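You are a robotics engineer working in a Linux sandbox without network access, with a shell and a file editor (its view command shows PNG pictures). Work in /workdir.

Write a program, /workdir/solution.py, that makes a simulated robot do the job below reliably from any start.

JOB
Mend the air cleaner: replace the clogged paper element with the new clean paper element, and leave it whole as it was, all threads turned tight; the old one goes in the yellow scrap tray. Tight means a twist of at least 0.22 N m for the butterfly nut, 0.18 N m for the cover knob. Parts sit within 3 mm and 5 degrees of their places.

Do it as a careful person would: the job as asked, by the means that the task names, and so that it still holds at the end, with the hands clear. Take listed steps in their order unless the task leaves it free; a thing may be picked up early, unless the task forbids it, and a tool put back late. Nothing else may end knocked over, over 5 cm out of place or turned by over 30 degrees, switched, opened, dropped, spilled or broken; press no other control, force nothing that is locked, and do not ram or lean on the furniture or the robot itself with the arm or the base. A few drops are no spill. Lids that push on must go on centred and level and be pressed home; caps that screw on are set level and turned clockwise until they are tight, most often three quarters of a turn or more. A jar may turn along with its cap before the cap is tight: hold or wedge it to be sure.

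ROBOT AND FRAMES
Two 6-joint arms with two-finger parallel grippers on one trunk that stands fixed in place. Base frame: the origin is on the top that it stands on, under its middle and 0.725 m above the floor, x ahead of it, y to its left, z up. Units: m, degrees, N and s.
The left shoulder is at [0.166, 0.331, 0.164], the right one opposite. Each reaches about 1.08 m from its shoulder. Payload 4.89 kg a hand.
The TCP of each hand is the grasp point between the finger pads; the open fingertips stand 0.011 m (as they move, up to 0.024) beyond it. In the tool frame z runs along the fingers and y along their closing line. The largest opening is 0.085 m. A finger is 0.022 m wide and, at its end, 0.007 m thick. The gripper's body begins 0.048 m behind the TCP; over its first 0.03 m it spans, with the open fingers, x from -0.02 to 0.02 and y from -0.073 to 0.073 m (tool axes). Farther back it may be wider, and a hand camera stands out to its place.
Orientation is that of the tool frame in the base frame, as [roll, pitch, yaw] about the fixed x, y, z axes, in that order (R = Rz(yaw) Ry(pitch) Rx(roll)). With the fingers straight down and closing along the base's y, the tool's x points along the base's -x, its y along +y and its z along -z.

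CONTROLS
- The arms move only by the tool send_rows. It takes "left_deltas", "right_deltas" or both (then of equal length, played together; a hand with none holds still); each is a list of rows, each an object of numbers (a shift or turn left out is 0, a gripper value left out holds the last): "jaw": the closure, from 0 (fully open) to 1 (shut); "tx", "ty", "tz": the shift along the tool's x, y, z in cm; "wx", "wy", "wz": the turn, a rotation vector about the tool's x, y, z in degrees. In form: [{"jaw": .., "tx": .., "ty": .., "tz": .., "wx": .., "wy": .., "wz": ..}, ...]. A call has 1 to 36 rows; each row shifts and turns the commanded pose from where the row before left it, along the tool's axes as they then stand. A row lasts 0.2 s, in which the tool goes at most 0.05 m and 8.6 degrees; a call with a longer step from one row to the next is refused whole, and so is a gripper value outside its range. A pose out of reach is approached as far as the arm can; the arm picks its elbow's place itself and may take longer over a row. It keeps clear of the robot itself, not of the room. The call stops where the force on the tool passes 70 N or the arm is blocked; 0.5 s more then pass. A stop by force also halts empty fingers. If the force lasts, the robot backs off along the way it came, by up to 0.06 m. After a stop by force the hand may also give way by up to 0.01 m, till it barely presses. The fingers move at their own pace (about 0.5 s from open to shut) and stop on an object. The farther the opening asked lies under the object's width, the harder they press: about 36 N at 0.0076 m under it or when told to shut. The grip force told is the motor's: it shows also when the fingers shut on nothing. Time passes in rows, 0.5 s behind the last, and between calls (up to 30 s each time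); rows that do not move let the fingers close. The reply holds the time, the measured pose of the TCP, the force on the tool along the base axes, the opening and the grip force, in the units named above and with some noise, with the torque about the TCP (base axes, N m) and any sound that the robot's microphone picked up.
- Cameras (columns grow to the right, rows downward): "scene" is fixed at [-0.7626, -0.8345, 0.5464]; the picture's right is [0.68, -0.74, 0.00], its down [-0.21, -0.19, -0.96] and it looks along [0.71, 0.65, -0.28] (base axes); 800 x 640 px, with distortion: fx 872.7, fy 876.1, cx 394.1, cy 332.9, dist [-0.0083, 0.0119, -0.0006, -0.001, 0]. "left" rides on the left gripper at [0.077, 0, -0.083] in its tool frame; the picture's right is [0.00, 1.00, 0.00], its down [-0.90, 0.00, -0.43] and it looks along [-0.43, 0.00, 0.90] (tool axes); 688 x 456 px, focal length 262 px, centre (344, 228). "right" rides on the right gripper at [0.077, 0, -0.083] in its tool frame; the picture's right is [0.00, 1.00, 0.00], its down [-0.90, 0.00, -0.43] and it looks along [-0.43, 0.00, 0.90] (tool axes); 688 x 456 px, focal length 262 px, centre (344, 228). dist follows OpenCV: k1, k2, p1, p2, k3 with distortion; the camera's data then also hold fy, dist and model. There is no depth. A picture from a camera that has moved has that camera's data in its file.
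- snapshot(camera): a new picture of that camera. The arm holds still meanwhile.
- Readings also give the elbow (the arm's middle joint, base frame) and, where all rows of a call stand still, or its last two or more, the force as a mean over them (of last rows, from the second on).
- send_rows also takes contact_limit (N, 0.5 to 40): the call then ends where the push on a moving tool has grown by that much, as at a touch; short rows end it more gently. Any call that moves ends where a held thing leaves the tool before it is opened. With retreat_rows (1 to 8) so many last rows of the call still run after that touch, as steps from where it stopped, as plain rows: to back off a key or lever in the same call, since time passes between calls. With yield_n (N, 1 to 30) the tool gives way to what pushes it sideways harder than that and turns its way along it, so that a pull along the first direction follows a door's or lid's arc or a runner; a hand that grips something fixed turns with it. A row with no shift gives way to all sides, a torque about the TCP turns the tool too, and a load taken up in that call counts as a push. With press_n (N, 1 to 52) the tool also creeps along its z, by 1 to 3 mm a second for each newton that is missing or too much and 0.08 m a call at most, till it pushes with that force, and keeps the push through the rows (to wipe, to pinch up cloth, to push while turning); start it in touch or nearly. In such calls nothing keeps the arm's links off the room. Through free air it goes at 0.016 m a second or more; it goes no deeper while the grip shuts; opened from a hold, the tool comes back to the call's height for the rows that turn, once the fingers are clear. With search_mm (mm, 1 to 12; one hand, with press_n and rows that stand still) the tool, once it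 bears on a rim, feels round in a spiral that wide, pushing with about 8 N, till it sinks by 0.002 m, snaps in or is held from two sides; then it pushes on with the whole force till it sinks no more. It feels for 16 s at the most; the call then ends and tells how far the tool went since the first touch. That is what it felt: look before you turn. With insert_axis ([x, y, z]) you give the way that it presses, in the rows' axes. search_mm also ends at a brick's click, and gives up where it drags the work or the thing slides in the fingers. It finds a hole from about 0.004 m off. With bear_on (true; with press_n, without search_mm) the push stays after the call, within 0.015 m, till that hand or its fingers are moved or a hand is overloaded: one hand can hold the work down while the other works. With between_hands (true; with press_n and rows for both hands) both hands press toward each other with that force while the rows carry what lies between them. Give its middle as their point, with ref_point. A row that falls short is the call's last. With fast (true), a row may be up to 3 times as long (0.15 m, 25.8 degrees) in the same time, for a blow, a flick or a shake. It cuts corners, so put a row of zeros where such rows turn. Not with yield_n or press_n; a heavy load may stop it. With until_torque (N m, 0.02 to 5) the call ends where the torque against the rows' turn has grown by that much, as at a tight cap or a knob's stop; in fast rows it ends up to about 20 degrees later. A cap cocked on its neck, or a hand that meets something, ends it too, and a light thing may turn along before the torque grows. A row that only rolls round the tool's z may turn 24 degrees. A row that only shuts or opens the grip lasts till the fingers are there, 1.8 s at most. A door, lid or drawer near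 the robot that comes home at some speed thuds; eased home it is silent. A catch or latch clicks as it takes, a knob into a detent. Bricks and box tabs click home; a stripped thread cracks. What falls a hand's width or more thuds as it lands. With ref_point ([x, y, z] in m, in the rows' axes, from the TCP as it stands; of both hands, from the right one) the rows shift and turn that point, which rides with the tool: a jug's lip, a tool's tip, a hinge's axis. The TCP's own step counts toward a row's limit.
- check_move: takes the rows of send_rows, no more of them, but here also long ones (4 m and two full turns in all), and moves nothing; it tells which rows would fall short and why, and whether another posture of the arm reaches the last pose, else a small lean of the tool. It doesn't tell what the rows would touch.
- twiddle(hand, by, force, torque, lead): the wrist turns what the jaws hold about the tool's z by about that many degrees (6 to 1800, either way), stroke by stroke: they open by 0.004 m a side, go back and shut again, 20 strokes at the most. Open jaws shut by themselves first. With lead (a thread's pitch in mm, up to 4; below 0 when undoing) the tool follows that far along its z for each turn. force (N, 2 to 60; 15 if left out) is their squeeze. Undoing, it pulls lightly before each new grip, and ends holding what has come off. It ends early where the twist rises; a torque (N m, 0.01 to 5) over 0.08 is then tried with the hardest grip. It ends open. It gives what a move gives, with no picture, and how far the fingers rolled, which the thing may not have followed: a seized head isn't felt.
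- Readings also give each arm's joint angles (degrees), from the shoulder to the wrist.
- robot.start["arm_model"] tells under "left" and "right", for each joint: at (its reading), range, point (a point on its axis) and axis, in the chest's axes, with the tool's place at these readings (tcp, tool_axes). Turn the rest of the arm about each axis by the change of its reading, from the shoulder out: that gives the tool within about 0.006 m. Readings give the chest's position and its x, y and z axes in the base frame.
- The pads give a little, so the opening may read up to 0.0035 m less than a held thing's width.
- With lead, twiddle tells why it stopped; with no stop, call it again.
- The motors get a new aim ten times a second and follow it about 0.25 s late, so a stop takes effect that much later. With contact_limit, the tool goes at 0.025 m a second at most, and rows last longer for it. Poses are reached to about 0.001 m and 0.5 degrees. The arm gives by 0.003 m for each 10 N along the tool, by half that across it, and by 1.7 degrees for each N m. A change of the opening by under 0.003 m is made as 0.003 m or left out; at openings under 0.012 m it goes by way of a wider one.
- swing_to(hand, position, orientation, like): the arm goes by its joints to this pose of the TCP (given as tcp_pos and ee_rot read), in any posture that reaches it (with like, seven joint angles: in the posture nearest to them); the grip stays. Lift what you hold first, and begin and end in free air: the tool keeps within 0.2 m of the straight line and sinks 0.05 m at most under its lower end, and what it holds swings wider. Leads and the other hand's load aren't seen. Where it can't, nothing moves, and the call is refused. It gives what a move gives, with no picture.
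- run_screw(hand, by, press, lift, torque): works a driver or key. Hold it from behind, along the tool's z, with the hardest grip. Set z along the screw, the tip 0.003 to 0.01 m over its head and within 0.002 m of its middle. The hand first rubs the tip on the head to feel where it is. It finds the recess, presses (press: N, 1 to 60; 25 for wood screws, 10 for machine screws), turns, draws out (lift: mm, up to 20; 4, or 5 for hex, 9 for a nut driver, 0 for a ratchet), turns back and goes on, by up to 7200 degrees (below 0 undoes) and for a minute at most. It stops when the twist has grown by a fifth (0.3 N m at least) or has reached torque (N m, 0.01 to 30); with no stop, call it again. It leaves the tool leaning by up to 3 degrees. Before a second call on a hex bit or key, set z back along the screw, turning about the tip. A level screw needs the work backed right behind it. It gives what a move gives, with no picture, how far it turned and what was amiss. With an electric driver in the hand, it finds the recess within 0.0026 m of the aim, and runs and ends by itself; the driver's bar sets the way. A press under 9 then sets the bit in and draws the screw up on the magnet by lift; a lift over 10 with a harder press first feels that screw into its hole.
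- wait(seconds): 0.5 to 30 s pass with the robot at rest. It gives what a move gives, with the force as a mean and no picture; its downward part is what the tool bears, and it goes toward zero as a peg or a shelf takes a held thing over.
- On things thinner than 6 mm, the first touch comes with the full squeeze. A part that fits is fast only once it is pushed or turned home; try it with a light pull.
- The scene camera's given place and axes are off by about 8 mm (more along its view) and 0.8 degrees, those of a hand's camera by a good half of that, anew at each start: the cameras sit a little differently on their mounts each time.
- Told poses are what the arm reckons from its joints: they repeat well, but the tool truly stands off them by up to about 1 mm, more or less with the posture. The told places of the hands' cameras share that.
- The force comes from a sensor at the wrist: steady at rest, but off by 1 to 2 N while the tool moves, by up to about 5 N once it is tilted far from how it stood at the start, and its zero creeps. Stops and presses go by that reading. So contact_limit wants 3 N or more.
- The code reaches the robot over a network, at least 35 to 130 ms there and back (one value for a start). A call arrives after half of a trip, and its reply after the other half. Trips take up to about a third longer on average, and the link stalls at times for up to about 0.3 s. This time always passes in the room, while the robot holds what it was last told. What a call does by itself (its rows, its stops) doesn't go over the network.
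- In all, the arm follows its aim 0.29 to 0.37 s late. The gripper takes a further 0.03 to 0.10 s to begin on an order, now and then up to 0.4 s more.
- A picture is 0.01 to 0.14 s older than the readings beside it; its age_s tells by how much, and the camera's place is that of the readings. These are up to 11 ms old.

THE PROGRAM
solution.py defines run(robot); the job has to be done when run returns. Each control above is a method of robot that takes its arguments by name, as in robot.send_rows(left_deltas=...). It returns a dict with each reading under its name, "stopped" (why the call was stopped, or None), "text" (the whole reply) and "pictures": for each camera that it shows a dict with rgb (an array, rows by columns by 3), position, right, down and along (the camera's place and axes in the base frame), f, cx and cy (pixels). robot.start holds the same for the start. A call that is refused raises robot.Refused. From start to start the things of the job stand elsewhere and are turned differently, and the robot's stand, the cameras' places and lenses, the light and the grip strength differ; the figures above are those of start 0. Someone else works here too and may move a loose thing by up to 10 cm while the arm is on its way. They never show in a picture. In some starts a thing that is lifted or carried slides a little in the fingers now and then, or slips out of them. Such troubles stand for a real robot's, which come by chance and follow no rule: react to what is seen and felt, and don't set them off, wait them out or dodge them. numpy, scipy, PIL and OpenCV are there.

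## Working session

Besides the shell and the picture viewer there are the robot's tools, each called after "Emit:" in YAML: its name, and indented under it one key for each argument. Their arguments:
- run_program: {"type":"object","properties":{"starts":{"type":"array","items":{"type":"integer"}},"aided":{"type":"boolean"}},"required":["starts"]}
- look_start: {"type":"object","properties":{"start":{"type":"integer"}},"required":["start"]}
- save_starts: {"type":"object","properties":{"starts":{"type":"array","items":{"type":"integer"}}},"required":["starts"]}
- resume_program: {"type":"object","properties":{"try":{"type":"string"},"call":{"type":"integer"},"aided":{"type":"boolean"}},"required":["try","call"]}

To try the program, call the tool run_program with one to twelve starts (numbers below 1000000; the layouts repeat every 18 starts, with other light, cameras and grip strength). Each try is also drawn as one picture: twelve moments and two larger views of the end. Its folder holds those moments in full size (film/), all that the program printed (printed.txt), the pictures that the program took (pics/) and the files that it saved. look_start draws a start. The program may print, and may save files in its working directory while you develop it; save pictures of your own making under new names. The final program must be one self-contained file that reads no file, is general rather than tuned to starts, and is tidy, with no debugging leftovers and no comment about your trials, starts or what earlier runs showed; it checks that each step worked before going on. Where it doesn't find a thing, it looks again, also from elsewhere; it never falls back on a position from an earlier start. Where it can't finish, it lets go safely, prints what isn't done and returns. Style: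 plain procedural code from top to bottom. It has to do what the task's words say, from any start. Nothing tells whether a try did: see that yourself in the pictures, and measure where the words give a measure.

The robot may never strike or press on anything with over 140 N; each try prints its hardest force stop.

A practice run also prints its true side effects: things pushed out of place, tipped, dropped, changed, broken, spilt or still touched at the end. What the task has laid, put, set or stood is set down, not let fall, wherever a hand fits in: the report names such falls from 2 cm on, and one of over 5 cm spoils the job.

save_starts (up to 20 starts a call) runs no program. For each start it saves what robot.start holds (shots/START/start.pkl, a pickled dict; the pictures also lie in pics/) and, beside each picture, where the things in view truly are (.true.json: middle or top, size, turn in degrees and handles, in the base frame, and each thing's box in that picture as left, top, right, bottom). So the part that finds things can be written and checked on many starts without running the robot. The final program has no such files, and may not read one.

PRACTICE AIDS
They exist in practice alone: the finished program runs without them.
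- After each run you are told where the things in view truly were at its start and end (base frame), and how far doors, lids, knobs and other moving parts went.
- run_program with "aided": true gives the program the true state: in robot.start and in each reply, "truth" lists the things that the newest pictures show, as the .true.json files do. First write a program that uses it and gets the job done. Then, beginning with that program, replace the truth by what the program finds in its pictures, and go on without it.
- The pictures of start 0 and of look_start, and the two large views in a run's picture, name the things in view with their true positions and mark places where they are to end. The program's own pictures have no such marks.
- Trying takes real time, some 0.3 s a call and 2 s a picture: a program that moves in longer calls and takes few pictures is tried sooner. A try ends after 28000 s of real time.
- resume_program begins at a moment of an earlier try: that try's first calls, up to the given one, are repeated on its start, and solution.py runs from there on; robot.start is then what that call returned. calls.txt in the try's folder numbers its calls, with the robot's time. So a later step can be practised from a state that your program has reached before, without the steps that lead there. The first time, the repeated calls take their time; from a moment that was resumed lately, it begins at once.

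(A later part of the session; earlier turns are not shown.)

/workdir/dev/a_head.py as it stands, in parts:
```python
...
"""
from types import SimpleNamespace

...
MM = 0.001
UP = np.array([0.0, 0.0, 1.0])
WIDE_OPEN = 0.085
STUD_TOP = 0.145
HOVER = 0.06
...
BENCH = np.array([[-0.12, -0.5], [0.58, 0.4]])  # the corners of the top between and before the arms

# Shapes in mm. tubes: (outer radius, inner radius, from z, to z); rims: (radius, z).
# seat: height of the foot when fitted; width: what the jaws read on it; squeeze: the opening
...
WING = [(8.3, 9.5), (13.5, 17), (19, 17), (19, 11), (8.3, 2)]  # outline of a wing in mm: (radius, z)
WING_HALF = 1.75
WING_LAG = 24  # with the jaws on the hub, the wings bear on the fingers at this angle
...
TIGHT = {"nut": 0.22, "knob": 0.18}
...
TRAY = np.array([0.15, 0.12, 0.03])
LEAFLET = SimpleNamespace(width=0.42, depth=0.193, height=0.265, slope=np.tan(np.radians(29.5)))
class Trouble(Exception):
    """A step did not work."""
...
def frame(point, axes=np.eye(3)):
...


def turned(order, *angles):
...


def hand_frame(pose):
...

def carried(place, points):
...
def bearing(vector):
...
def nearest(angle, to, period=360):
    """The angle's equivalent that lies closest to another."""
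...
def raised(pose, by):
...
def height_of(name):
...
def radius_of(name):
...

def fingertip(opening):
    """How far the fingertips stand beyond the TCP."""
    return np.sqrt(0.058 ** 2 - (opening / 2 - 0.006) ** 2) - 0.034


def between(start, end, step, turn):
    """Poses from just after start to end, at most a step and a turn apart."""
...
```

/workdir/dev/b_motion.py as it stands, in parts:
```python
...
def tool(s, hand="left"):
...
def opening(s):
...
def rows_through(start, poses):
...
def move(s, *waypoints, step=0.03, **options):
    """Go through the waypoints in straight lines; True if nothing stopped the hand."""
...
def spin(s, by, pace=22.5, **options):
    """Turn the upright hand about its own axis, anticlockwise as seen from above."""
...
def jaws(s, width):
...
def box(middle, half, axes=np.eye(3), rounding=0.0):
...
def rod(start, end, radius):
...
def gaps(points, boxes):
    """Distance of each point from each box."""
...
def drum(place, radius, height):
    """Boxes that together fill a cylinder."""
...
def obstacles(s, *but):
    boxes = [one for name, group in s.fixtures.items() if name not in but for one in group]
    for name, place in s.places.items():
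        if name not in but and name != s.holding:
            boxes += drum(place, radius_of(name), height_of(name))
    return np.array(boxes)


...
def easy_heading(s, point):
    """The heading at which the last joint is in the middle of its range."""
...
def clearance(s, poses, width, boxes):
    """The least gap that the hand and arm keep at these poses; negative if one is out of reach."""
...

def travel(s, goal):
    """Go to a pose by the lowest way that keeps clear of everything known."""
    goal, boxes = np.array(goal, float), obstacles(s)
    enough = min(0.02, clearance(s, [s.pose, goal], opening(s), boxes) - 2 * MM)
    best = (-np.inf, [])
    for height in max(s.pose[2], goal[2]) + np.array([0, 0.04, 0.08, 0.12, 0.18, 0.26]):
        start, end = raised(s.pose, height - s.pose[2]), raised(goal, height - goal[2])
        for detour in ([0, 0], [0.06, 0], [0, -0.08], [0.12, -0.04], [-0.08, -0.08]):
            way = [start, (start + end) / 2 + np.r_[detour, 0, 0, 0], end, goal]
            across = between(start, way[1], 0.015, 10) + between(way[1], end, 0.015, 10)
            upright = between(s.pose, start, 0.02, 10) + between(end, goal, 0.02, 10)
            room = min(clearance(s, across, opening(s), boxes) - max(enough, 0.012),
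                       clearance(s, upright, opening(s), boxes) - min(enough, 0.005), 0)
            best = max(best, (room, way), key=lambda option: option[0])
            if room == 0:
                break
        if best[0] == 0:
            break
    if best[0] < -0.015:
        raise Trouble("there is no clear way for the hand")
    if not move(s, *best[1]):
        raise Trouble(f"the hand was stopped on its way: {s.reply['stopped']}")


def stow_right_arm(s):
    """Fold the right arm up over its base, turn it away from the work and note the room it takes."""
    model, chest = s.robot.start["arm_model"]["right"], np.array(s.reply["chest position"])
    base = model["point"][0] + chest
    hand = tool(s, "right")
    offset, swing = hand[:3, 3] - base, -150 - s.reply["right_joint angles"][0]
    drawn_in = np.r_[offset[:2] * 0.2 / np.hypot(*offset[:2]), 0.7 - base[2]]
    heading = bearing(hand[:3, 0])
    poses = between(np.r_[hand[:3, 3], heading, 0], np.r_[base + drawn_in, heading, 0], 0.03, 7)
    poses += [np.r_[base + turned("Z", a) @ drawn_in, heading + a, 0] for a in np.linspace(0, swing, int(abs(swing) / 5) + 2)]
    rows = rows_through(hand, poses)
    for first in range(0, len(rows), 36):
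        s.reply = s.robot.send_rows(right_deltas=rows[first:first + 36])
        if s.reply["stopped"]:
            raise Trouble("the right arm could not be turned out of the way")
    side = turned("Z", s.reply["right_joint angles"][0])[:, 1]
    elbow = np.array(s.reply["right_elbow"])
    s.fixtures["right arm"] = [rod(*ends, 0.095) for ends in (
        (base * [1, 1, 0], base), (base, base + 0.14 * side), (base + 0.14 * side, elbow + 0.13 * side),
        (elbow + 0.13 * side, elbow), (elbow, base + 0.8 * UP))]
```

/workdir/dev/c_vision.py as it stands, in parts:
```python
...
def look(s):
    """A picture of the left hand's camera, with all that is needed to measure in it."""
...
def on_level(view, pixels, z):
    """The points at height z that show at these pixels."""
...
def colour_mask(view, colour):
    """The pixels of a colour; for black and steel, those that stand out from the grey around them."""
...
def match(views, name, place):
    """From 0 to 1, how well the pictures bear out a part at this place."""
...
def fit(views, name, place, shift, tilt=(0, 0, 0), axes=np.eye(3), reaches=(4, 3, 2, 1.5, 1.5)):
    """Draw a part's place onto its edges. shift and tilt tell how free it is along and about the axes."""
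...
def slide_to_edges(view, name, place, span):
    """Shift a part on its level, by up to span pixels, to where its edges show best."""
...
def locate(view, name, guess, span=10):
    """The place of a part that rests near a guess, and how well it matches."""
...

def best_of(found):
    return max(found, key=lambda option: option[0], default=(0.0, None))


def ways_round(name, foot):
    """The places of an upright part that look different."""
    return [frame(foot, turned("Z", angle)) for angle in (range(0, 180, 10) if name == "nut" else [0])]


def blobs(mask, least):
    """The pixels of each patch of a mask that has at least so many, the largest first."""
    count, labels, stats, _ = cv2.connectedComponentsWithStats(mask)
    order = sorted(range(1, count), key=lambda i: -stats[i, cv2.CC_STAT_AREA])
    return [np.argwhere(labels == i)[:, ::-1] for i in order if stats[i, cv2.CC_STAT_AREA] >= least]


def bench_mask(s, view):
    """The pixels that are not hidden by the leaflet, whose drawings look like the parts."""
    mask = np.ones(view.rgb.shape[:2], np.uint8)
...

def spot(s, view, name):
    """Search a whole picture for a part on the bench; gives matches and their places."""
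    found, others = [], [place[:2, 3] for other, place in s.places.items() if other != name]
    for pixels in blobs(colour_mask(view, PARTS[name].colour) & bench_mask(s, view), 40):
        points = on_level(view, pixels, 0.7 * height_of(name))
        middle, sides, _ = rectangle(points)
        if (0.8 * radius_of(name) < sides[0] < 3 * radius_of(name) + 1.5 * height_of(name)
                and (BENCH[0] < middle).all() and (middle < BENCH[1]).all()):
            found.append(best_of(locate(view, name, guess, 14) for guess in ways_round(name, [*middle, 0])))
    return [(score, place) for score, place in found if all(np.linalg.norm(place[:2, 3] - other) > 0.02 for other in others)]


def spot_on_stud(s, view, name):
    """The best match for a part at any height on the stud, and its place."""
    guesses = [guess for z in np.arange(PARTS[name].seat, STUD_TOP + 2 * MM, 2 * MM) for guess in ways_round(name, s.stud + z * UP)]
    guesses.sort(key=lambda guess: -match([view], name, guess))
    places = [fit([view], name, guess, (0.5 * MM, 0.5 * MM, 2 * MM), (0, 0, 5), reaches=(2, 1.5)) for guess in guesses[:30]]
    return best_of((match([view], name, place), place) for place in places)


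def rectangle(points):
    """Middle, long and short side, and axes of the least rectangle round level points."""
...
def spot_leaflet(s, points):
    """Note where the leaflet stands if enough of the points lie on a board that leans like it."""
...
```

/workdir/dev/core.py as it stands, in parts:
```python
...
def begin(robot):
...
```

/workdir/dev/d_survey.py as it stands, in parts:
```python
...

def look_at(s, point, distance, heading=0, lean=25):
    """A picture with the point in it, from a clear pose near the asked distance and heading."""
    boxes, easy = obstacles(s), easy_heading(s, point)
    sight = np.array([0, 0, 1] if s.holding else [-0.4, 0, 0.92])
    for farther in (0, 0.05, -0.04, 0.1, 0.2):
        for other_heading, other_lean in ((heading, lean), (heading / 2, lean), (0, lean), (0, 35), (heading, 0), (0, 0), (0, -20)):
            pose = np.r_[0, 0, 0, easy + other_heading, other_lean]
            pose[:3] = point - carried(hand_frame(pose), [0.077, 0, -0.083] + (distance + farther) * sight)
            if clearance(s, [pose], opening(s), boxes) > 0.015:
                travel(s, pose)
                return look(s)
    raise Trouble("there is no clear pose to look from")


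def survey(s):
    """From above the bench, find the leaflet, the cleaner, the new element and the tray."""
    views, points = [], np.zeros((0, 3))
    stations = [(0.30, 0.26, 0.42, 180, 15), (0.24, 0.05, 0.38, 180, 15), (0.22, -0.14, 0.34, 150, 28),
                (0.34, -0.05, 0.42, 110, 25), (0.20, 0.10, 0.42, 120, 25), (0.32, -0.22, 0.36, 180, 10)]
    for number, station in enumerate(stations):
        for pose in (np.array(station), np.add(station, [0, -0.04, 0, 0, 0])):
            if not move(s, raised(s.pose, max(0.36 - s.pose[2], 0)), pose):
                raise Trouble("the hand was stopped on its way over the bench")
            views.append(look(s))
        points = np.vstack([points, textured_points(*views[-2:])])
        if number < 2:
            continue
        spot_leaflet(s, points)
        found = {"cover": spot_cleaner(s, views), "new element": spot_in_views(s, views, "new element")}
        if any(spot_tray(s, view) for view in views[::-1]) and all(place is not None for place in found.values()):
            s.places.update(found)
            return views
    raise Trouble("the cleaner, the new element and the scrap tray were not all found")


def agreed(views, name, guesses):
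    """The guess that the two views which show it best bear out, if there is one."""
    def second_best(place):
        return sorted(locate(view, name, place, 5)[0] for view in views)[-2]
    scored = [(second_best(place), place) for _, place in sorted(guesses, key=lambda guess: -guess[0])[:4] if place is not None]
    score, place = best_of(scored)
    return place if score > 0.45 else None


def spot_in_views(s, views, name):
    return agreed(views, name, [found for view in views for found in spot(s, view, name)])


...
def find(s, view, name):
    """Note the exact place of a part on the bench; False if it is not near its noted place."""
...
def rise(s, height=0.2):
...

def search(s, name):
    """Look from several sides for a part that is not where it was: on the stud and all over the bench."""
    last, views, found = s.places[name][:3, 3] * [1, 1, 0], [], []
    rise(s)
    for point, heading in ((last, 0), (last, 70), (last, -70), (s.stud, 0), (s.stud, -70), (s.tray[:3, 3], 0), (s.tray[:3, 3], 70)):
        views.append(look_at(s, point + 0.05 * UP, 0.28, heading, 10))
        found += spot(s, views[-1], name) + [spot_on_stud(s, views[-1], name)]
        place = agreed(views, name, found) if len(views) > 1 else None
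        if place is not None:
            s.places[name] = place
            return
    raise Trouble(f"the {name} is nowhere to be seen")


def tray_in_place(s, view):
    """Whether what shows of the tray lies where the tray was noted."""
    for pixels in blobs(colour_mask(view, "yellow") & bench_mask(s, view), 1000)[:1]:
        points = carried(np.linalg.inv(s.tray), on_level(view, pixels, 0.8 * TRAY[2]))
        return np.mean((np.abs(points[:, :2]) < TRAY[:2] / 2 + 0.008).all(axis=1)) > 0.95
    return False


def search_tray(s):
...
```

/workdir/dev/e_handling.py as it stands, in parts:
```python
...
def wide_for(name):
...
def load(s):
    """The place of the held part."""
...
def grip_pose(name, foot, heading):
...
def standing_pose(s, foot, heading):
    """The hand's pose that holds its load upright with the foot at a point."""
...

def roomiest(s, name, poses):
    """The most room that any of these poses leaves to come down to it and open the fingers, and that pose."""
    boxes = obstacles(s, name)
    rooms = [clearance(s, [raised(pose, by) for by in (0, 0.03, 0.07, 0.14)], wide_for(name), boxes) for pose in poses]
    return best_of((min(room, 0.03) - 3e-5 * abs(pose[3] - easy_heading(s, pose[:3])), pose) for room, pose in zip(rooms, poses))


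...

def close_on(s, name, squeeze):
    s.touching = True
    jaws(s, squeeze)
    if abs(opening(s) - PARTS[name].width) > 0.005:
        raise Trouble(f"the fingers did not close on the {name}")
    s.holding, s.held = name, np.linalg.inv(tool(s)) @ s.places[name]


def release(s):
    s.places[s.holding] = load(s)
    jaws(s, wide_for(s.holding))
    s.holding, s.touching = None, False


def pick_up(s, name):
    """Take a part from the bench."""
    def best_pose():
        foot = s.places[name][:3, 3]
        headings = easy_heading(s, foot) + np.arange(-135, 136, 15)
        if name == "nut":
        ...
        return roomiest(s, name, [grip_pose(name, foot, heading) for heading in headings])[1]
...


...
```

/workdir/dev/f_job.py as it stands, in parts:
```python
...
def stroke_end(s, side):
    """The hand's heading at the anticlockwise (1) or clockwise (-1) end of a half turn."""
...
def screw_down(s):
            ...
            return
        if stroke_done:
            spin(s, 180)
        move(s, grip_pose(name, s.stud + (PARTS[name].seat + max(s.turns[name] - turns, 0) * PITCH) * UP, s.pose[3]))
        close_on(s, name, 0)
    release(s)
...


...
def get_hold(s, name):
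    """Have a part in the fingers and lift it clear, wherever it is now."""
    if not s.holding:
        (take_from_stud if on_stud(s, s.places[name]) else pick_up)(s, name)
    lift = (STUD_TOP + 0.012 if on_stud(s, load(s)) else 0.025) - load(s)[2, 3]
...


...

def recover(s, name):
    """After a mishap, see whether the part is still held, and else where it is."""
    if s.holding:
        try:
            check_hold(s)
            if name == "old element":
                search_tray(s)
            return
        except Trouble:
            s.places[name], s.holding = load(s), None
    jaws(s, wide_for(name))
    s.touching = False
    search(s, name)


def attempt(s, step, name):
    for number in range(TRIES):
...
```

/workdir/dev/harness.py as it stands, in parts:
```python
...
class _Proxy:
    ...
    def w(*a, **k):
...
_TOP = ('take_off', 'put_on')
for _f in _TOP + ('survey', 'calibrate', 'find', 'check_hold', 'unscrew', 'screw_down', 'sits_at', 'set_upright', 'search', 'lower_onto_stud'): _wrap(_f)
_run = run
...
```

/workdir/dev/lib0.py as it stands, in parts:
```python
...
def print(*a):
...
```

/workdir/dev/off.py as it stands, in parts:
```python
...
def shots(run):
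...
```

```bash
cd /workdir/dev; python3 - <<'E'
p='a_head.py'; t=open(p).read()
old=t[t.index('# Shapes in mm.'):t.index('WING = ')]
t=t.replace(old,'''# In mm: tubes (outer radius, inner radius, from z, to z) and rims (radius, z).
# seat: height of the foot when fitted; width: what the jaws read on it; squeeze: the opening
# asked; grip: height of the TCP over the foot. The two lowest parts are taken with a leaning
# hand, as the stud would meet the palm of an upright one. tilts: how it can lie after a fall;
# pinch: where along its bore it is taken then.
ELEMENT = SimpleNamespace(
    colour="orange", tubes=[(35, 18, 0, 4), (28, 18, 4, 48), (29, 18, 48, 52)], rims=[(29, 52), (18.1, 52), (35, 2), (18.1, 0)],
    seat=0.026, width=0.057, squeeze=0.052, grip=0.047, lean=35, tilts=(97, 180), pinch=0.045)
PARTS = {
    "knob": SimpleNamespace(
        colour="black", tubes=[(9, 0, 0, 6), (15.5, 0, 6, 17), (13, 0, 17, 19)], rims=[(15.5, 16.5), (15.5, 6), (9, 0)],
        seat=0.136, width=0.032, squeeze=0.0, grip=0.0275, lean=0, tilts=(43, 90, 180), pinch=0.0115),
    "cover": SimpleNamespace(
        colour="red", tubes=[(45, 0, 0, 95), (20, 0, 95, 110)], rims=[(45, 0), (45, 95), (20, 110)],
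        seat=0.026, width=0.0395, squeeze=0.0, grip=0.1195, lean=0, tilts=(90,), pinch=0.11),
    "nut": SimpleNamespace(
        colour="steel", tubes=[(8.3, 4.2, 0, 9.5)], rims=[(8.3, 9.5), (4.2, 9.5), (8.3, 0), (4.2, 0)],
        seat=0.100, width=0.016, squeeze=0.0, grip=0.026, lean=0, tilts=(90, 130), pinch=0.012),
    "seal": SimpleNamespace(
        colour="blue", tubes=[(10.9, 4.3, 0, 9)], rims=[(10.9, 0), (10.9, 9), (4.3, 9), (4.3, 0)],
        seat=0.091, width=0.021, squeeze=0.017, grip=0.0255, lean=0, tilts=(90,), pinch=0.0045),
    "lid": SimpleNamespace(
        colour="brass", tubes=[(33, 4.5, 0, 3), (14, 4.5, 3, 13)], rims=[(33, 3), (14, 13), (4.5, 13), (4.5, 0)],
        seat=0.078, width=0.028, squeeze=0.0, grip=0.0285, lean=0, tilts=(180,), pinch=0.0015),
    "foam": SimpleNamespace(
        colour="green", tubes=[(35.5, 29.7, 0, 46)], rims=[(35.5, 46), (29.7, 45), (35.5, 0), (29.7, 0)],
        seat=0.030, width=0.0685, squeeze=0.066, grip=0.039, lean=35, tilts=(90,), pinch=0.023),
    "old element": ELEMENT,
    "new element": ELEMENT,
}
''')
open(p,'w').write(t)

p='b_motion.py'; t=open(p).read()
t=t.replace('''            boxes += drum(place, radius_of(name), height_of(name))
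''','''            for outer, _, low, high in PARTS[name].tubes:
                boxes += drum(place @ frame(low * MM * UP), outer * MM, (high - low) * MM)
            if name == "nut":
                boxes.append(box(carried(place, [0, 0, 10 * MM]), np.array([WING[2][0], WING_HALF, 7]) * MM, place[:3, :3]))
''')
old=t[t.index('def travel'):t.index('def stow_right_arm')]
t=t.replace(old,'''def in_reach(s, way):
    poses = [s.pose]
    for waypoint in way:
        poses += between(poses[-1], waypoint, 0.12, 25)
    return "every row is in reach" in s.robot.check_move(left_deltas=rows_through(s.aim, poses[1:37]))["text"]


def ways_to(s, goal):
    """Ways to a pose, from the lowest up, each with the room that it lacks."""
    boxes = obstacles(s)
    enough = min(0.02, clearance(s, [s.pose, goal], opening(s), boxes) - 2 * MM)
    for height in max(s.pose[2], goal[2]) + np.array([0, 0.04, 0.08, 0.12, 0.18, 0.26]):
        start, end = raised(s.pose, height - s.pose[2]), raised(goal, height - goal[2])
        upright = clearance(s, between(s.pose, start, 0.02, 10) + between(end, goal, 0.02, 10), opening(s), boxes)
        for detour in ([0, 0], [0.06, 0], [0, -0.08], [0.12, -0.04], [-0.08, -0.08]):
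            middle = (start + end) / 2 + np.r_[detour, 0, 0, 0]
            across = clearance(s, between(start, middle, 0.015, 10) + between(middle, end, 0.015, 10), opening(s), boxes)
            yield max(max(enough, 0.008) - across, min(enough, 0.005) - upright, 0), [start, middle, end, goal]


def way_to(s, goal):
    """The lowest way to a pose that is in reach and keeps clear of everything known, if there is one."""
    narrow = []
    for lack, way in ways_to(s, np.array(goal, float)):
        if lack == 0 and in_reach(s, way):
            return way
        if 0 < lack < 0.012:
            narrow.append((-lack, way))
    way = best_of(narrow)[1]
    return way if way and in_reach(s, way) else None


def travel(s, *goals):
    """Go to the first of these poses that there is a way to."""
    way = next(filter(None, (way_to(s, goal) for goal in goals[:6])), None)
    if way is None:
        raise Trouble("there is no clear way for the hand")
    if not move(s, *way):
        raise Trouble(f"the hand was stopped on its way: {s.reply['stopped']}")


''')
open(p,'w').write(t)

p='c_vision.py'; t=open(p).read()
old=t[t.index('def best_of'):t.index('def blobs')]
t=t.replace(old,'''def ways_round(name, foot):
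    """The places of an upright part that look different."""
    return [frame(foot, turned("Z", angle)) for angle in (range(0, 180, 10) if name == "nut" else [0])]


def ways_to_lie(name, point):
    """The places in which a part can rest with its middle over a point of a level top."""
    turns = [place[:3, :3] for place in ways_round(name, point)]
    for tilt in PARTS[name].tilts:
        turns += [turned("ZX", angle, tilt) for angle in ([0] if tilt == 180 else range(0, 360, 15))]
    return [resting(name, axes, point) for axes in turns]


''')
old=t[t.index('def spot('):t.index('def spot_on_stud')]
t=t.replace(old,'''def ground(s, name, point):
    """The height of whatever else is known to stand at a point of the bench."""
    heights = [0.0]
    for other, place in s.places.items():
        radius = np.linalg.norm(point[:2] - place[:2, 3]) / MM
        heights += [place[2, 3] + high * MM for outer, inner, _, high in PARTS[other].tubes if other != name and inner <= radius < outer]
    if s.stud is not None and np.linalg.norm(point[:2] - s.stud[:2]) < radius_of("cover"):
        heights.append(ELEMENT.seat)
    return max(heights)


def spot(s, view, name, ways=ways_to_lie):
    """Search a whole picture for a part that lies about; gives matches and their places."""
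    found, radius, height = [], radius_of(name), height_of(name)
    twins = [middle_of(other, place) for other, place in s.places.items() if other != name and PARTS[other] is PARTS[name]]
    for pixels in blobs(colour_mask(view, PARTS[name].colour) & bench_mask(s, view), 40):
        for level in np.arange(STUD_TOP, -MM, -0.005):
            point = on_level(view, pixels.mean(axis=0), level + 0.6 * height)[0]
            if ground(s, name, point) >= level:
                break
        middle, sides, _ = rectangle(on_level(view, pixels, level + 0.6 * height))
        if 0.8 * radius < sides[0] < 3 * radius + 1.5 * height and (BENCH[0] < middle).all() and (middle < BENCH[1]).all():
            places = [slide_to_edges(view, name, guess, 12) for guess in ways(name, np.r_[middle, ground(s, name, point)])]
            places.sort(key=lambda place: -match([view], name, place))
            found += [locate(view, name, place, 1) for place in places[:3]]
    return [(score, place) for score, place in found if all(np.linalg.norm(middle_of(name, place) - twin) > 0.045 for twin in twins)]


''')
open(p,'w').write(t)

p='a_head.py'; t=open(p).read()
t=t.replace('''def fingertip(''','''def middle_of(name, place):
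    return carried(place, [0, 0, height_of(name) / 2])


def tilt_of(place):
    return np.degrees(np.arccos(np.clip(place[2, 2], -1, 1)))


def resting(name, axes, point):
    """The place of a part with these axes that rests on a level top, with its middle over a point of it."""
    cosine, sine = axes[2, 2], np.hypot(*axes[:2, 2])
    lowest = min(z * cosine - outer * sine for outer, _, *ends in PARTS[name].tubes for z in ends) * MM
    return frame(point - axes[:, 2] * [1, 1, 0] * height_of(name) / 2 - lowest * UP, axes)


def best_of(options):
    """Of pairs (merit, thing), the one with the highest merit."""
    return max(options, key=lambda option: option[0], default=(0.0, None))


def fingertip(''')
open(p,'w').write(t)

p='d_survey.py'; t=open(p).read()
old=t[t.index('def look_at'):t.index('def survey')]
t=t.replace(old,'''def look_at(s, point, distance, heading=0, lean=25):
    """A picture with the point in it, from a clear pose near the asked distance and heading. A load is not tipped."""
    boxes, easy, poses = obstacles(s), easy_heading(s, point), []
    sight = np.array([0, 0, 1] if s.holding else [-0.4, 0, 0.92])
    for farther in (0, 0.04, 0.08, 0.13, 0.2):
        for other_heading, other_lean in ((heading, lean), (heading, 0), (heading / 2, lean), (0, lean), (0, 35), (0, 0)):
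            pose = np.r_[0, 0, 0, easy + other_heading, s.pose[4] if s.holding else other_lean]
            pose[:3] = point - carried(hand_frame(pose), [0.077, 0, -0.083] + (distance + farther) * sight)
            if clearance(s, [pose], opening(s), boxes) > 0.015:
                poses.append(pose)
    travel(s, *poses)
    return look(s)


''')
t=t.replace('for found in spot(s, view, name)])','for found in spot(s, view, name, ways_round)])')
old=t[t.index('def agreed'):t.index('def spot_in_views')]
t=t.replace(old,'''def second_opinions(views, name, guesses):
    """The best guesses, in the order of how well they match in their second best view, with that match."""
    places = [place for _, place in sorted(guesses, key=lambda guess: -guess[0])[:30]]
    scores = [sorted(locate(view, name, place, 5)[0] for view in views)[-2] for place in places]
    return sorted(zip(scores, places), key=lambda option: -option[0])


def agreed(views, name, guesses):
    """The guess that two views bear out, if there is one."""
    score, place = best_of(second_opinions(views, name, guesses))
    return place if score > 0.45 else None


''')
old=t[t.index('def search('):t.index('def tray_in_place')]
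t=t.replace(old,'''def settle(views, name, guess):
    """How a part lies that several views show near a guess; gives the match and the place."""
    level = guess[2, 3] - resting(name, guess[:3, :3], np.zeros(3))[2, 3]
    places = []
    for place in ways_to_lie(name, np.r_[middle_of(name, guess)[:2], level]):
        place[:3, 3] = np.median([slide_to_edges(view, name, place, 12)[:3, 3] for view in views], axis=0)
        places.append(place)
    places.sort(key=lambda place: -sum(locate(view, name, place, 3)[0] for view in views))
    places = [fit(views, name, place, (5 * MM, 5 * MM, 2 * MM), (3, 3, 10), reaches=(6, 4, 3, 2, 2, 1.5, 1.5)) for place in places[:10]]
    return best_of((match(views, name, place), place) for place in places)


def search(s, name):
    """Look from several sides for a part that is not where it was, on the stud and all over the bench."""
    last, views, guesses, tried = s.places[name][:3, 3] * [1, 1, 0], [], [], []
    rise(s, 0.26)
    for point in (last, s.stud, (s.stud + s.tray[:3, 3]) / 2 + [0.15, 0, 0]):
        for heading in (0, 70, -70):
            views.append(look_at(s, point + height_of(name) * UP, 0.27, heading, 10))
            guesses += spot(s, views[-1], name) + [spot_on_stud(s, views[-1], name)]
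        for score, guess in second_opinions(views, name, guesses)[:12]:
            middle = middle_of(name, guess)
            if score < 0.3 or any(np.linalg.norm(middle - other) < 0.02 for other in tried):
                continue
            tried.append(middle)
            s.places[name] = guess
            score, place = settle([look_at(s, middle, 0.17 + radius_of(name), heading, 0) for heading in (-90, 0, 90)], name, guess)
            if score > 0.42:
                s.places[name] = place
                return score
    s.places[name] = frame(last)
    raise Trouble(f"the {name} is nowhere to be seen")


''')
open(p,'w').write(t)

p='e_handling.py'; t=open(p).read()
old=t[t.index('def roomiest'):t.index('def close_on')]
t=t.replace(old,'''def by_room(s, name, poses, least=-0.005):
    """Those poses that leave room to come down to them and open the fingers, the roomiest first."""
    boxes = obstacles(s, name)
    rooms = [clearance(s, [raised(pose, by) for by in (0, 0.04, 0.12)], wide_for(name), boxes) for pose in poses]
    merits = [min(room, 0.03) - 3e-5 * abs(pose[3] - easy_heading(s, pose[:3])) for room, pose in zip(rooms, poses)]
    return [poses[i] for i in np.argsort(merits)[::-1] if rooms[i] > least]


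def free_spots(s, name):
    """Points of the bench that have room for a part, the best first: clear of other things and of the edge."""
    spots = np.array([(x, y, 0) for x in np.arange(0.02, BENCH[1, 0] - 0.11, 0.02) for y in np.arange(BENCH[0, 1] + 0.1, 0.19, 0.02)])
    boxes = obstacles(s, name)
    space = np.minimum(gaps(spots, boxes).min(axis=1), gaps(spots + 0.1 * UP, boxes).min(axis=1) - 0.02) - radius_of(name)
    merit = (np.minimum(space, 0.022 + 0.4 * height_of(name)) - 0.03 * np.linalg.norm(spots - s.stud, axis=1)
             - 0.02 * (spots[:, 0] < 0.09))
    return [spots[i] for i in np.argsort(-merit) if space[i] > 0.01]


def check_hold(s):
    """Make sure that the load is still in the fingers, and note it if a picture shows that it has slid."""
    name, view = s.holding, look(s)
    before, axes = view.hand @ s.held, turned("Z", s.pose[3])
    score = match([view], name, fit([view], name, before, (0.3 * MM,) * 3, (0, 1, 3), axes, (2, 1.5)))
    slid = [fit([view], name, frame(-by * MM * UP) @ before, (0.3 * MM, 0.3 * MM, 3 * MM), (0, 3, 3), axes) for by in range(-3, 19, 3)]
    better, place = best_of((match([view], name, place), place) for place in slid)
    if opening(s) < 0.005 or (opening(s) < PARTS[name].squeeze + 1.5 * MM and max(score, better) < 0.45):
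        s.places[name], s.holding = before, None
        raise Trouble(f"the {name} is no longer in the fingers")
    if better > score + 0.08 and np.linalg.norm(place[:3, 3] - before[:3, 3]) > 2 * MM:
        s.held = np.linalg.inv(view.hand) @ place
    return max(score, better)


''')
old=t[t.index('def pick_up'):]
t=t.replace(old,'''def reach_for(s, name, poses_for):
    """Bring the open fingers round a part on the bench. poses_for gives the grips for a place of it."""
    travel(s, *[raised(pose, HOVER) for pose in by_room(s, name, poses_for(s.places[name]))])
    if not find(s, look(s), name):
        raise Trouble(f"the {name} is not where it was")
    pose = min(poses_for(s.places[name]), key=lambda pose: np.abs(pose - s.pose)[3:].sum())
    if not (move(s, raised(pose, HOVER)) and move(s, pose, contact_limit=6)) and s.pose[2] > pose[2] + 4 * MM:
        raise Trouble(f"the fingers met something on their way to the {name}")


def pick_up(s, name):
    """Grip a part that stands upright."""
    def poses_for(place):
        easy = easy_heading(s, place[:3, 3])
        headings = easy + np.arange(-135, 136, 15)
        if name == "nut":
            headings = [nearest(bearing(place[:3, 0]) + half + lag, easy) for half in (0, 180) for lag in (-WING_LAG, WING_LAG)]
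        return [grip_pose(name, place[:3, 3], heading) for heading in headings]
    s.places[name][:3, :3] = turned("Z", bearing(s.places[name][:3, 0]))
    jaws(s, wide_for(name))
    reach_for(s, name, poses_for)
    close_on(s, name, PARTS[name].squeeze)


def turn_up(s, name):
    """Pinch a fallen part with the hand leaning one way, lean it the other way, and let go on the bench."""
    part = PARTS[name]
    swing = min(tilt_of(s.places[name]), 105)

    def poses_for(place):
        pinch, poses = carried(place, [0, 0, part.pinch]), []
        lowest = place[2, 3] - resting(name, place[:3, :3], np.zeros(3))[2, 3]
        corner = np.r_[pinch[:2], max(pinch[2] - 0.012, lowest + 1.5 * MM)]
        for toward in range(0, 180, 30) if tilt_of(place) > 165 else [bearing(place[:3, 2])]:
            for heading, lean in [(toward + 180, 0.65 * swing)] + [(toward, -0.35 * swing)] * (name != "cover"):
                pose = np.r_[0, 0, 0, nearest(heading, easy_heading(s, pinch)), lean]
                pose[:3] = corner - carried(hand_frame(pose), [-0.011 * np.sign(lean), 0, fingertip(span)])
                poses.append(pose)
        return poses
    span = 2 * radius_of(name) if name in ("nut", "lid") else part.width
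    jaws(s, min(span + 0.025, WIDE_OPEN))
    reach_for(s, name, poses_for)
    jaws(s, part.squeeze)
    s.holding, s.held = name, np.linalg.inv(tool(s)) @ s.places[name]
    move(s, raised(s.pose, 0.04), step=0.01)
    check_hold(s)
    lean = s.pose[4] - swing * np.sign(s.pose[4])
    for point in sorted(free_spots(s, name)[:150], key=lambda point: np.linalg.norm(point - s.pose[:3])):
        poses = [np.r_[0, 0, 0, easy_heading(s, point) + angle, lean] for angle in range(-140, 141, 35)]
        for pose in poses:
            place = hand_frame(pose) @ s.held
            pose[:3] = resting(name, place[:3, :3], point)[:3, 3] - place[:3, 3]
        if poses := by_room(s, name, poses, 0.01):
            break
    travel(s, *[raised(pose, HOVER) for pose in poses])
    move(s, raised(s.pose, -HOVER), contact_limit=5)
    release(s, min(span + 0.025, WIDE_OPEN))
    search(s, name)


def hover(s, spots, least):
    """Bring the load over the first of these points where the hand has so much room; gives that point."""
    for foot in spots:
        poses = [standing_pose(s, foot, easy_heading(s, foot) + angle) for angle in range(-120, 121, 40)]
        if poses := by_room(s, s.holding, poses, least):
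            travel(s, *[raised(pose, HOVER) for pose in poses])
            check_hold(s)
            return foot
    raise Trouble(f"there is no room to put the {s.holding} down")


def set_down(s, foot):
    """Lower the load until it stands at a point, and let go; gives a picture of it there."""
    name, pose = s.holding, standing_pose(s, foot, s.pose[3])
    move(s, raised(pose, HOVER))
    s.touching = True
    move(s, raised(pose, -MM), contact_limit=5)
    if load(s)[2, 3] > foot[2] + 0.008:
        raise Trouble(f"the {name} did not get down to the bench")
    release(s)
    s.places[name] = frame(foot, turned("Z", bearing(s.places[name][:3, 0])))
    move(s, raised(s.pose, HOVER), step=0.015)
    view = look(s)
    if not find(s, view, name):
        raise Trouble(f"the {name} does not stand where it was put")
    return view


def park(s):
    set_down(s, hover(s, free_spots(s, s.holding), 0.012))


def scrap(s):
    hover(s, [s.tray[:3, 3] + TRAY[2] * UP], 0)
    if not (tray_in_place(s, look(s)) and tray_in_place(s, set_down(s, s.tray[:3, 3]))):
        raise Trouble("the scrap tray is not where it was")


''')
t=t.replace('''def release(s):
    s.places[s.holding] = load(s)
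    jaws(s, wide_for(s.holding))''','''def release(s, width=None):
    s.places[s.holding] = load(s)
    jaws(s, width or wide_for(s.holding))''')
open(p,'w').write(t)

p='f_job.py'; t=open(p).read()
t=t.replace('''        if stroke_done:
            spin(s, 180)
''','''        if stroke_done:
            wings = nearest(bearing(s.places[name][:3, 0]) - WING_LAG, stroke_end(s, 0.4), 180)
            spin(s, (wings if name == "nut" else stroke_end(s, 1)) - s.pose[3])
''')
t=t.replace('''    if not s.holding:
        (take''','''    for _ in range(3):
        if not s.holding and tilt_of(s.places[name]) > 25:
            turn_up(s, name)
    if not s.holding:
        (take''')
old=t[t.index('def recover'):t.index('def attempt')]
t=t.replace(old,'''def recover(s, name):
    """After a mishap, see whether the part is still held, and else where it is."""
    if s.holding:
        with suppress(Trouble):
            check_hold(s)
    elif s.touching:
        jaws(s, wide_for(name))
    if not s.holding:
        s.touching = False
        search(s, name)
    if name == "old element":
        search_tray(s)


''')
open(p,'w').write(t)
E
sed -i 's/^from types import SimpleNamespace/from contextlib import suppress\nfrom types import SimpleNamespace/' a_head.py
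sed -i "s/'set_upright'/'turn_up'/" harness.py
./build.sh; cat > t2.py <<'E'
"""Dry run of parking and access in all layouts."""
from off import *
from multiprocessing import Pool
import json
def layout(k):
    T = {}
    for f in glob.glob(f'/workdir/shots/{k}/pics/*.true.json'):
        for x in json.load(open(f))['things']: T[x['name']] = x
    for r in glob.glob(f'/workdir/runs/01[248]_start{k}/shots.pkl'):
        for sh in pickle.load(open(r, 'rb'))[:8]:
            for x in sh['truth']: T.setdefault(x['name'], x)
    return T
def go(k):
    T = layout(k); st = pickle.load(open(f'/workdir/shots/{k}/start.pkl', 'rb'))
    if not all(n in T for n in ('cleaner cover', 'clean paper element', 'air cleaner leaflet')): return f'{k} lacks truth {list(T)}'
    s = begin(SimpleNamespace(start=st, check_move=lambda **k: {'text': 'every row is in reach'}))
    base = np.array([.06, -.42, .164]); R = turned('Z', -150); side = R[:, 1]; elbow = base - .096 * R[:, 0] + .414 * UP
    s.fixtures["right arm"] = [rod(*ends, 0.095) for ends in ((base * [1, 1, 0], base), (base, base + 0.14 * side), (base + 0.14 * side, elbow + 0.13 * side), (elbow + 0.13 * side, elbow), (elbow, base + 0.8 * UP))]
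    s.stud = np.r_[T['cleaner cover']['centre'][:2], 0]; tr = T.get('air scrap') or T['yellow scrap tray']; m = (tr.get('top') or tr['centre'])[:2]
    s.tray = frame([*m, .004], turned('Z', tr['yaw'])); s.fixtures['tray'] = [box([*m, .015], TRAY / 2, s.tray[:3, :3])]
    L = T['air cleaner leaflet']; ax = turned('Z', L['yaw'] + 90); c = np.array(L['centre']) @ ax
    spot_leaflet(s, np.array([ax @ [c[0] - LEAFLET.depth / 2 + LEAFLET.slope * z, c[1] + y, z] for z in np.arange(.02, .25, .02) for y in np.linspace(-.185, .185, 20)]))
    s.places = {n: frame(s.stud + p.seat * UP) for n, p in PARTS.items()}; s.places['new element'] = frame([*T['clean paper element']['centre'][:2], 0])
    pm = s.stud + [0, .046, 0]; s.fixtures["base plate"] = [box(pm, [.05, .102, .006]), box(pm, [.03, .102, .05])]
    s.fixtures["stud"] = drum(frame(s.stud), 0.05, 0.032) + [rod(s.stud, s.stud + (STUD_TOP - 0.004) * UP, 0.004)]
    def mv(s, *w, **k): s.pose = np.array(w[-1]); s.top = max(p[2] for p in w); return True
    core.move = mv; core.check_hold = lambda s: 1; s.reply = dict(s.reply); out = f'{k}:'
    try:
        for n in ('knob', 'cover', 'nut', 'seal', 'lid', 'foam', 'old element'):
            g = grip_pose(n, s.places[n][:3, 3], stroke_end(s, 1) if n in TIGHT else easy_heading(s, s.stud)); s.holding, s.held = n, np.linalg.inv(hand_frame(g)) @ s.places[n]
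            s.pose = raised(g, .157 - PARTS[n].seat); s.reply['left_opening'] = PARTS[n].width; t = time.process_time()
            f = hover(s, [s.tray[:3, 3] + .03 * UP], 0) if n == 'old element' else hover(s, free_spots(s, n), .012)
            s.places[n] = frame(f * [1, 1, 0]); out += f' {n[:2]}({f[0]*100:.0f},{f[1]*100:.0f})' + (f'{time.process_time() - t:.0f}s' if time.process_time() - t > 4 else '')
        out += ' room'
        for n in ('new element', 'foam', 'lid', 'seal', 'nut', 'cover', 'knob'):
            s.holding = None; f = s.places[n][:3, 3]; s.reply['left_opening'] = wide_for(n)
            P = by_room(s, n, [grip_pose(n, f, easy_heading(s, f) + a) for a in range(-135, 136, 15)]); travel(s, *[raised(p, HOVER) for p in P])
            g = raised(s.pose, -HOVER); out += f' {clearance(s, [g], wide_for(n), obstacles(s, n)) * 1000:.0f}'
            s.holding, s.held = n, np.linalg.inv(hand_frame(g)) @ s.places[n]; s.pose = raised(g, .025); s.reply['left_opening'] = PARTS[n].width
            travel(s, standing_pose(s, s.stud + .165 * UP, stroke_end(s, 1) if n in TIGHT else easy_heading(s, s.stud))); s.places[n] = frame(s.stud + PARTS[n].seat * UP)
    except Trouble as e: out += f' !! {n} {e}'
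    return out
if __name__ == '__main__':
    for o in Pool(6).map(go, range(18)): print(o)
E
nproc; OMP_NUM_THREADS=1 python3 t2.py
```

```text
2multiprocessing.pool.RemoteTraceback: 
"""
Traceback (most recent call last):
  File "/workdir/dev/t2.py", line 19, in go
    s.stud = np.r_[T['cleaner cover']['centre'][:2], 0]; tr = T.get('air scrap') or T['yellow scrap tray']; m = (tr.get('top') or tr['centre'])[:2]
                                                                                    ~^^^^^^^^^^^^^^^^^^^^^
KeyError: 'yellow scrap tray'
"""

The above exception was the direct cause of the following exception:

Traceback (most recent call last):
  File "/workdir/dev/t2.py", line 44, in <module>
    for o in Pool(6).map(go, range(18)): print(o)
             ~~~~~~~~~~~^^^^^^^^^^^^^^^
KeyError: 'yellow scrap tray'
```

```bash
cd /workdir/dev; ls -la; wc -l [a-z]_*.py; cat build.sh
```

```text
total 264
drwxr-xr-x 2 agent agent  4096 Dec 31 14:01 .
drwxr-xr-x 7 agent agent  4096 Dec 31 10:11 ..
-rw-r--r-- 1 agent agent  5857 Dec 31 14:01 a_head.py
-rw-r--r-- 1 agent agent 11117 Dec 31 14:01 b_motion.py
-rwxr-xr-x 1 agent agent   318 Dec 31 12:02 build.sh
-rw-r--r-- 1 agent agent 16491 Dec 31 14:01 c_vision.py
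-rw-r--r-- 1 agent agent 57431 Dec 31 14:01 core.py
-rw-r--r-- 1 agent agent   450 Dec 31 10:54 crops.py
-rw-r--r-- 1 agent agent  9121 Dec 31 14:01 d_survey.py
-rw-r--r-- 1 agent agent  2334 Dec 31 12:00 dims.py
-rw-r--r-- 1 agent agent   772 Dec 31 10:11 e1.py
-rw-r--r-- 1 agent agent  2037 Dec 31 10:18 e2.py
-rw-r--r-- 1 agent agent  1607 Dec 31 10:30 e3.py
-rw-r--r-- 1 agent agent  1953 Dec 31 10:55 e4.py
-rw-r--r-- 1 agent agent  1681 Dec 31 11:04 e5.py
-rw-r--r-- 1 agent agent  2086 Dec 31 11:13 e6.py
-rw-r--r-- 1 agent agent  1981 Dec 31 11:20 e7.py
-rw-r--r-- 1 agent agent   736 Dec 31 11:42 e8.py
-rw-r--r-- 1 agent agent  2037 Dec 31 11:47 e9.py
-rw-r--r-- 1 agent agent  7754 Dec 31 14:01 e_handling.py
-rw-r--r-- 1 agent agent  6085 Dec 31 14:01 f_job.py
-rw-r--r-- 1 agent agent  2325 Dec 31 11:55 geo.py
-rw-r--r-- 1 agent agent  5410 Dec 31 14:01 harness.py
-rw-r--r-- 1 agent agent  4023 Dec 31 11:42 lib0.py
-rw-r--r-- 1 agent agent   176 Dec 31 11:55 m0.npy
-rw-r--r-- 1 agent agent   810 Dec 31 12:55 mkstate.py
-rw-r--r-- 1 agent agent   398 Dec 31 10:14 mont.py
-rw-r--r-- 1 agent agent  1654 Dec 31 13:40 off.py
-rw-r--r-- 1 agent agent  1058 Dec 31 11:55 ov.py
-rwxr-xr-x 1 agent agent   276 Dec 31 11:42 p.sh
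-rw-r--r-- 1 agent agent  1054 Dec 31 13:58 rep.py
-rwxr-xr-x 1 agent agent   295 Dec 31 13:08 short.sh
-rw-r--r-- 1 agent agent  8820 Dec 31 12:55 state.py
-rw-r--r-- 1 agent agent   953 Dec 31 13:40 t1.py
-rw-r--r-- 1 agent agent  3813 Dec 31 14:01 t2.py
-rw-r--r-- 1 agent agent   865 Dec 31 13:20 x1.py
-rw-r--r-- 1 agent agent  1006 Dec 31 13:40 z_run.py
  144 a_head.py
  245 b_motion.py
  299 c_vision.py
  168 d_survey.py
  171 e_handling.py
  161 f_job.py
   21 z_run.py
 1209 total
#!/bin/bash
# build.sh [extra files...]: dev build with harness; build.sh final: the plain program
cd /workdir/dev
cat [a-z]_*.py > core.py
if [ "$1" = final ]; then cp core.py ../solution.py; else cat core.py harness.py "$@" > ../solution.py; fi
python3 -c "import ast;ast.parse(open('/workdir/solution.py').read())"
```

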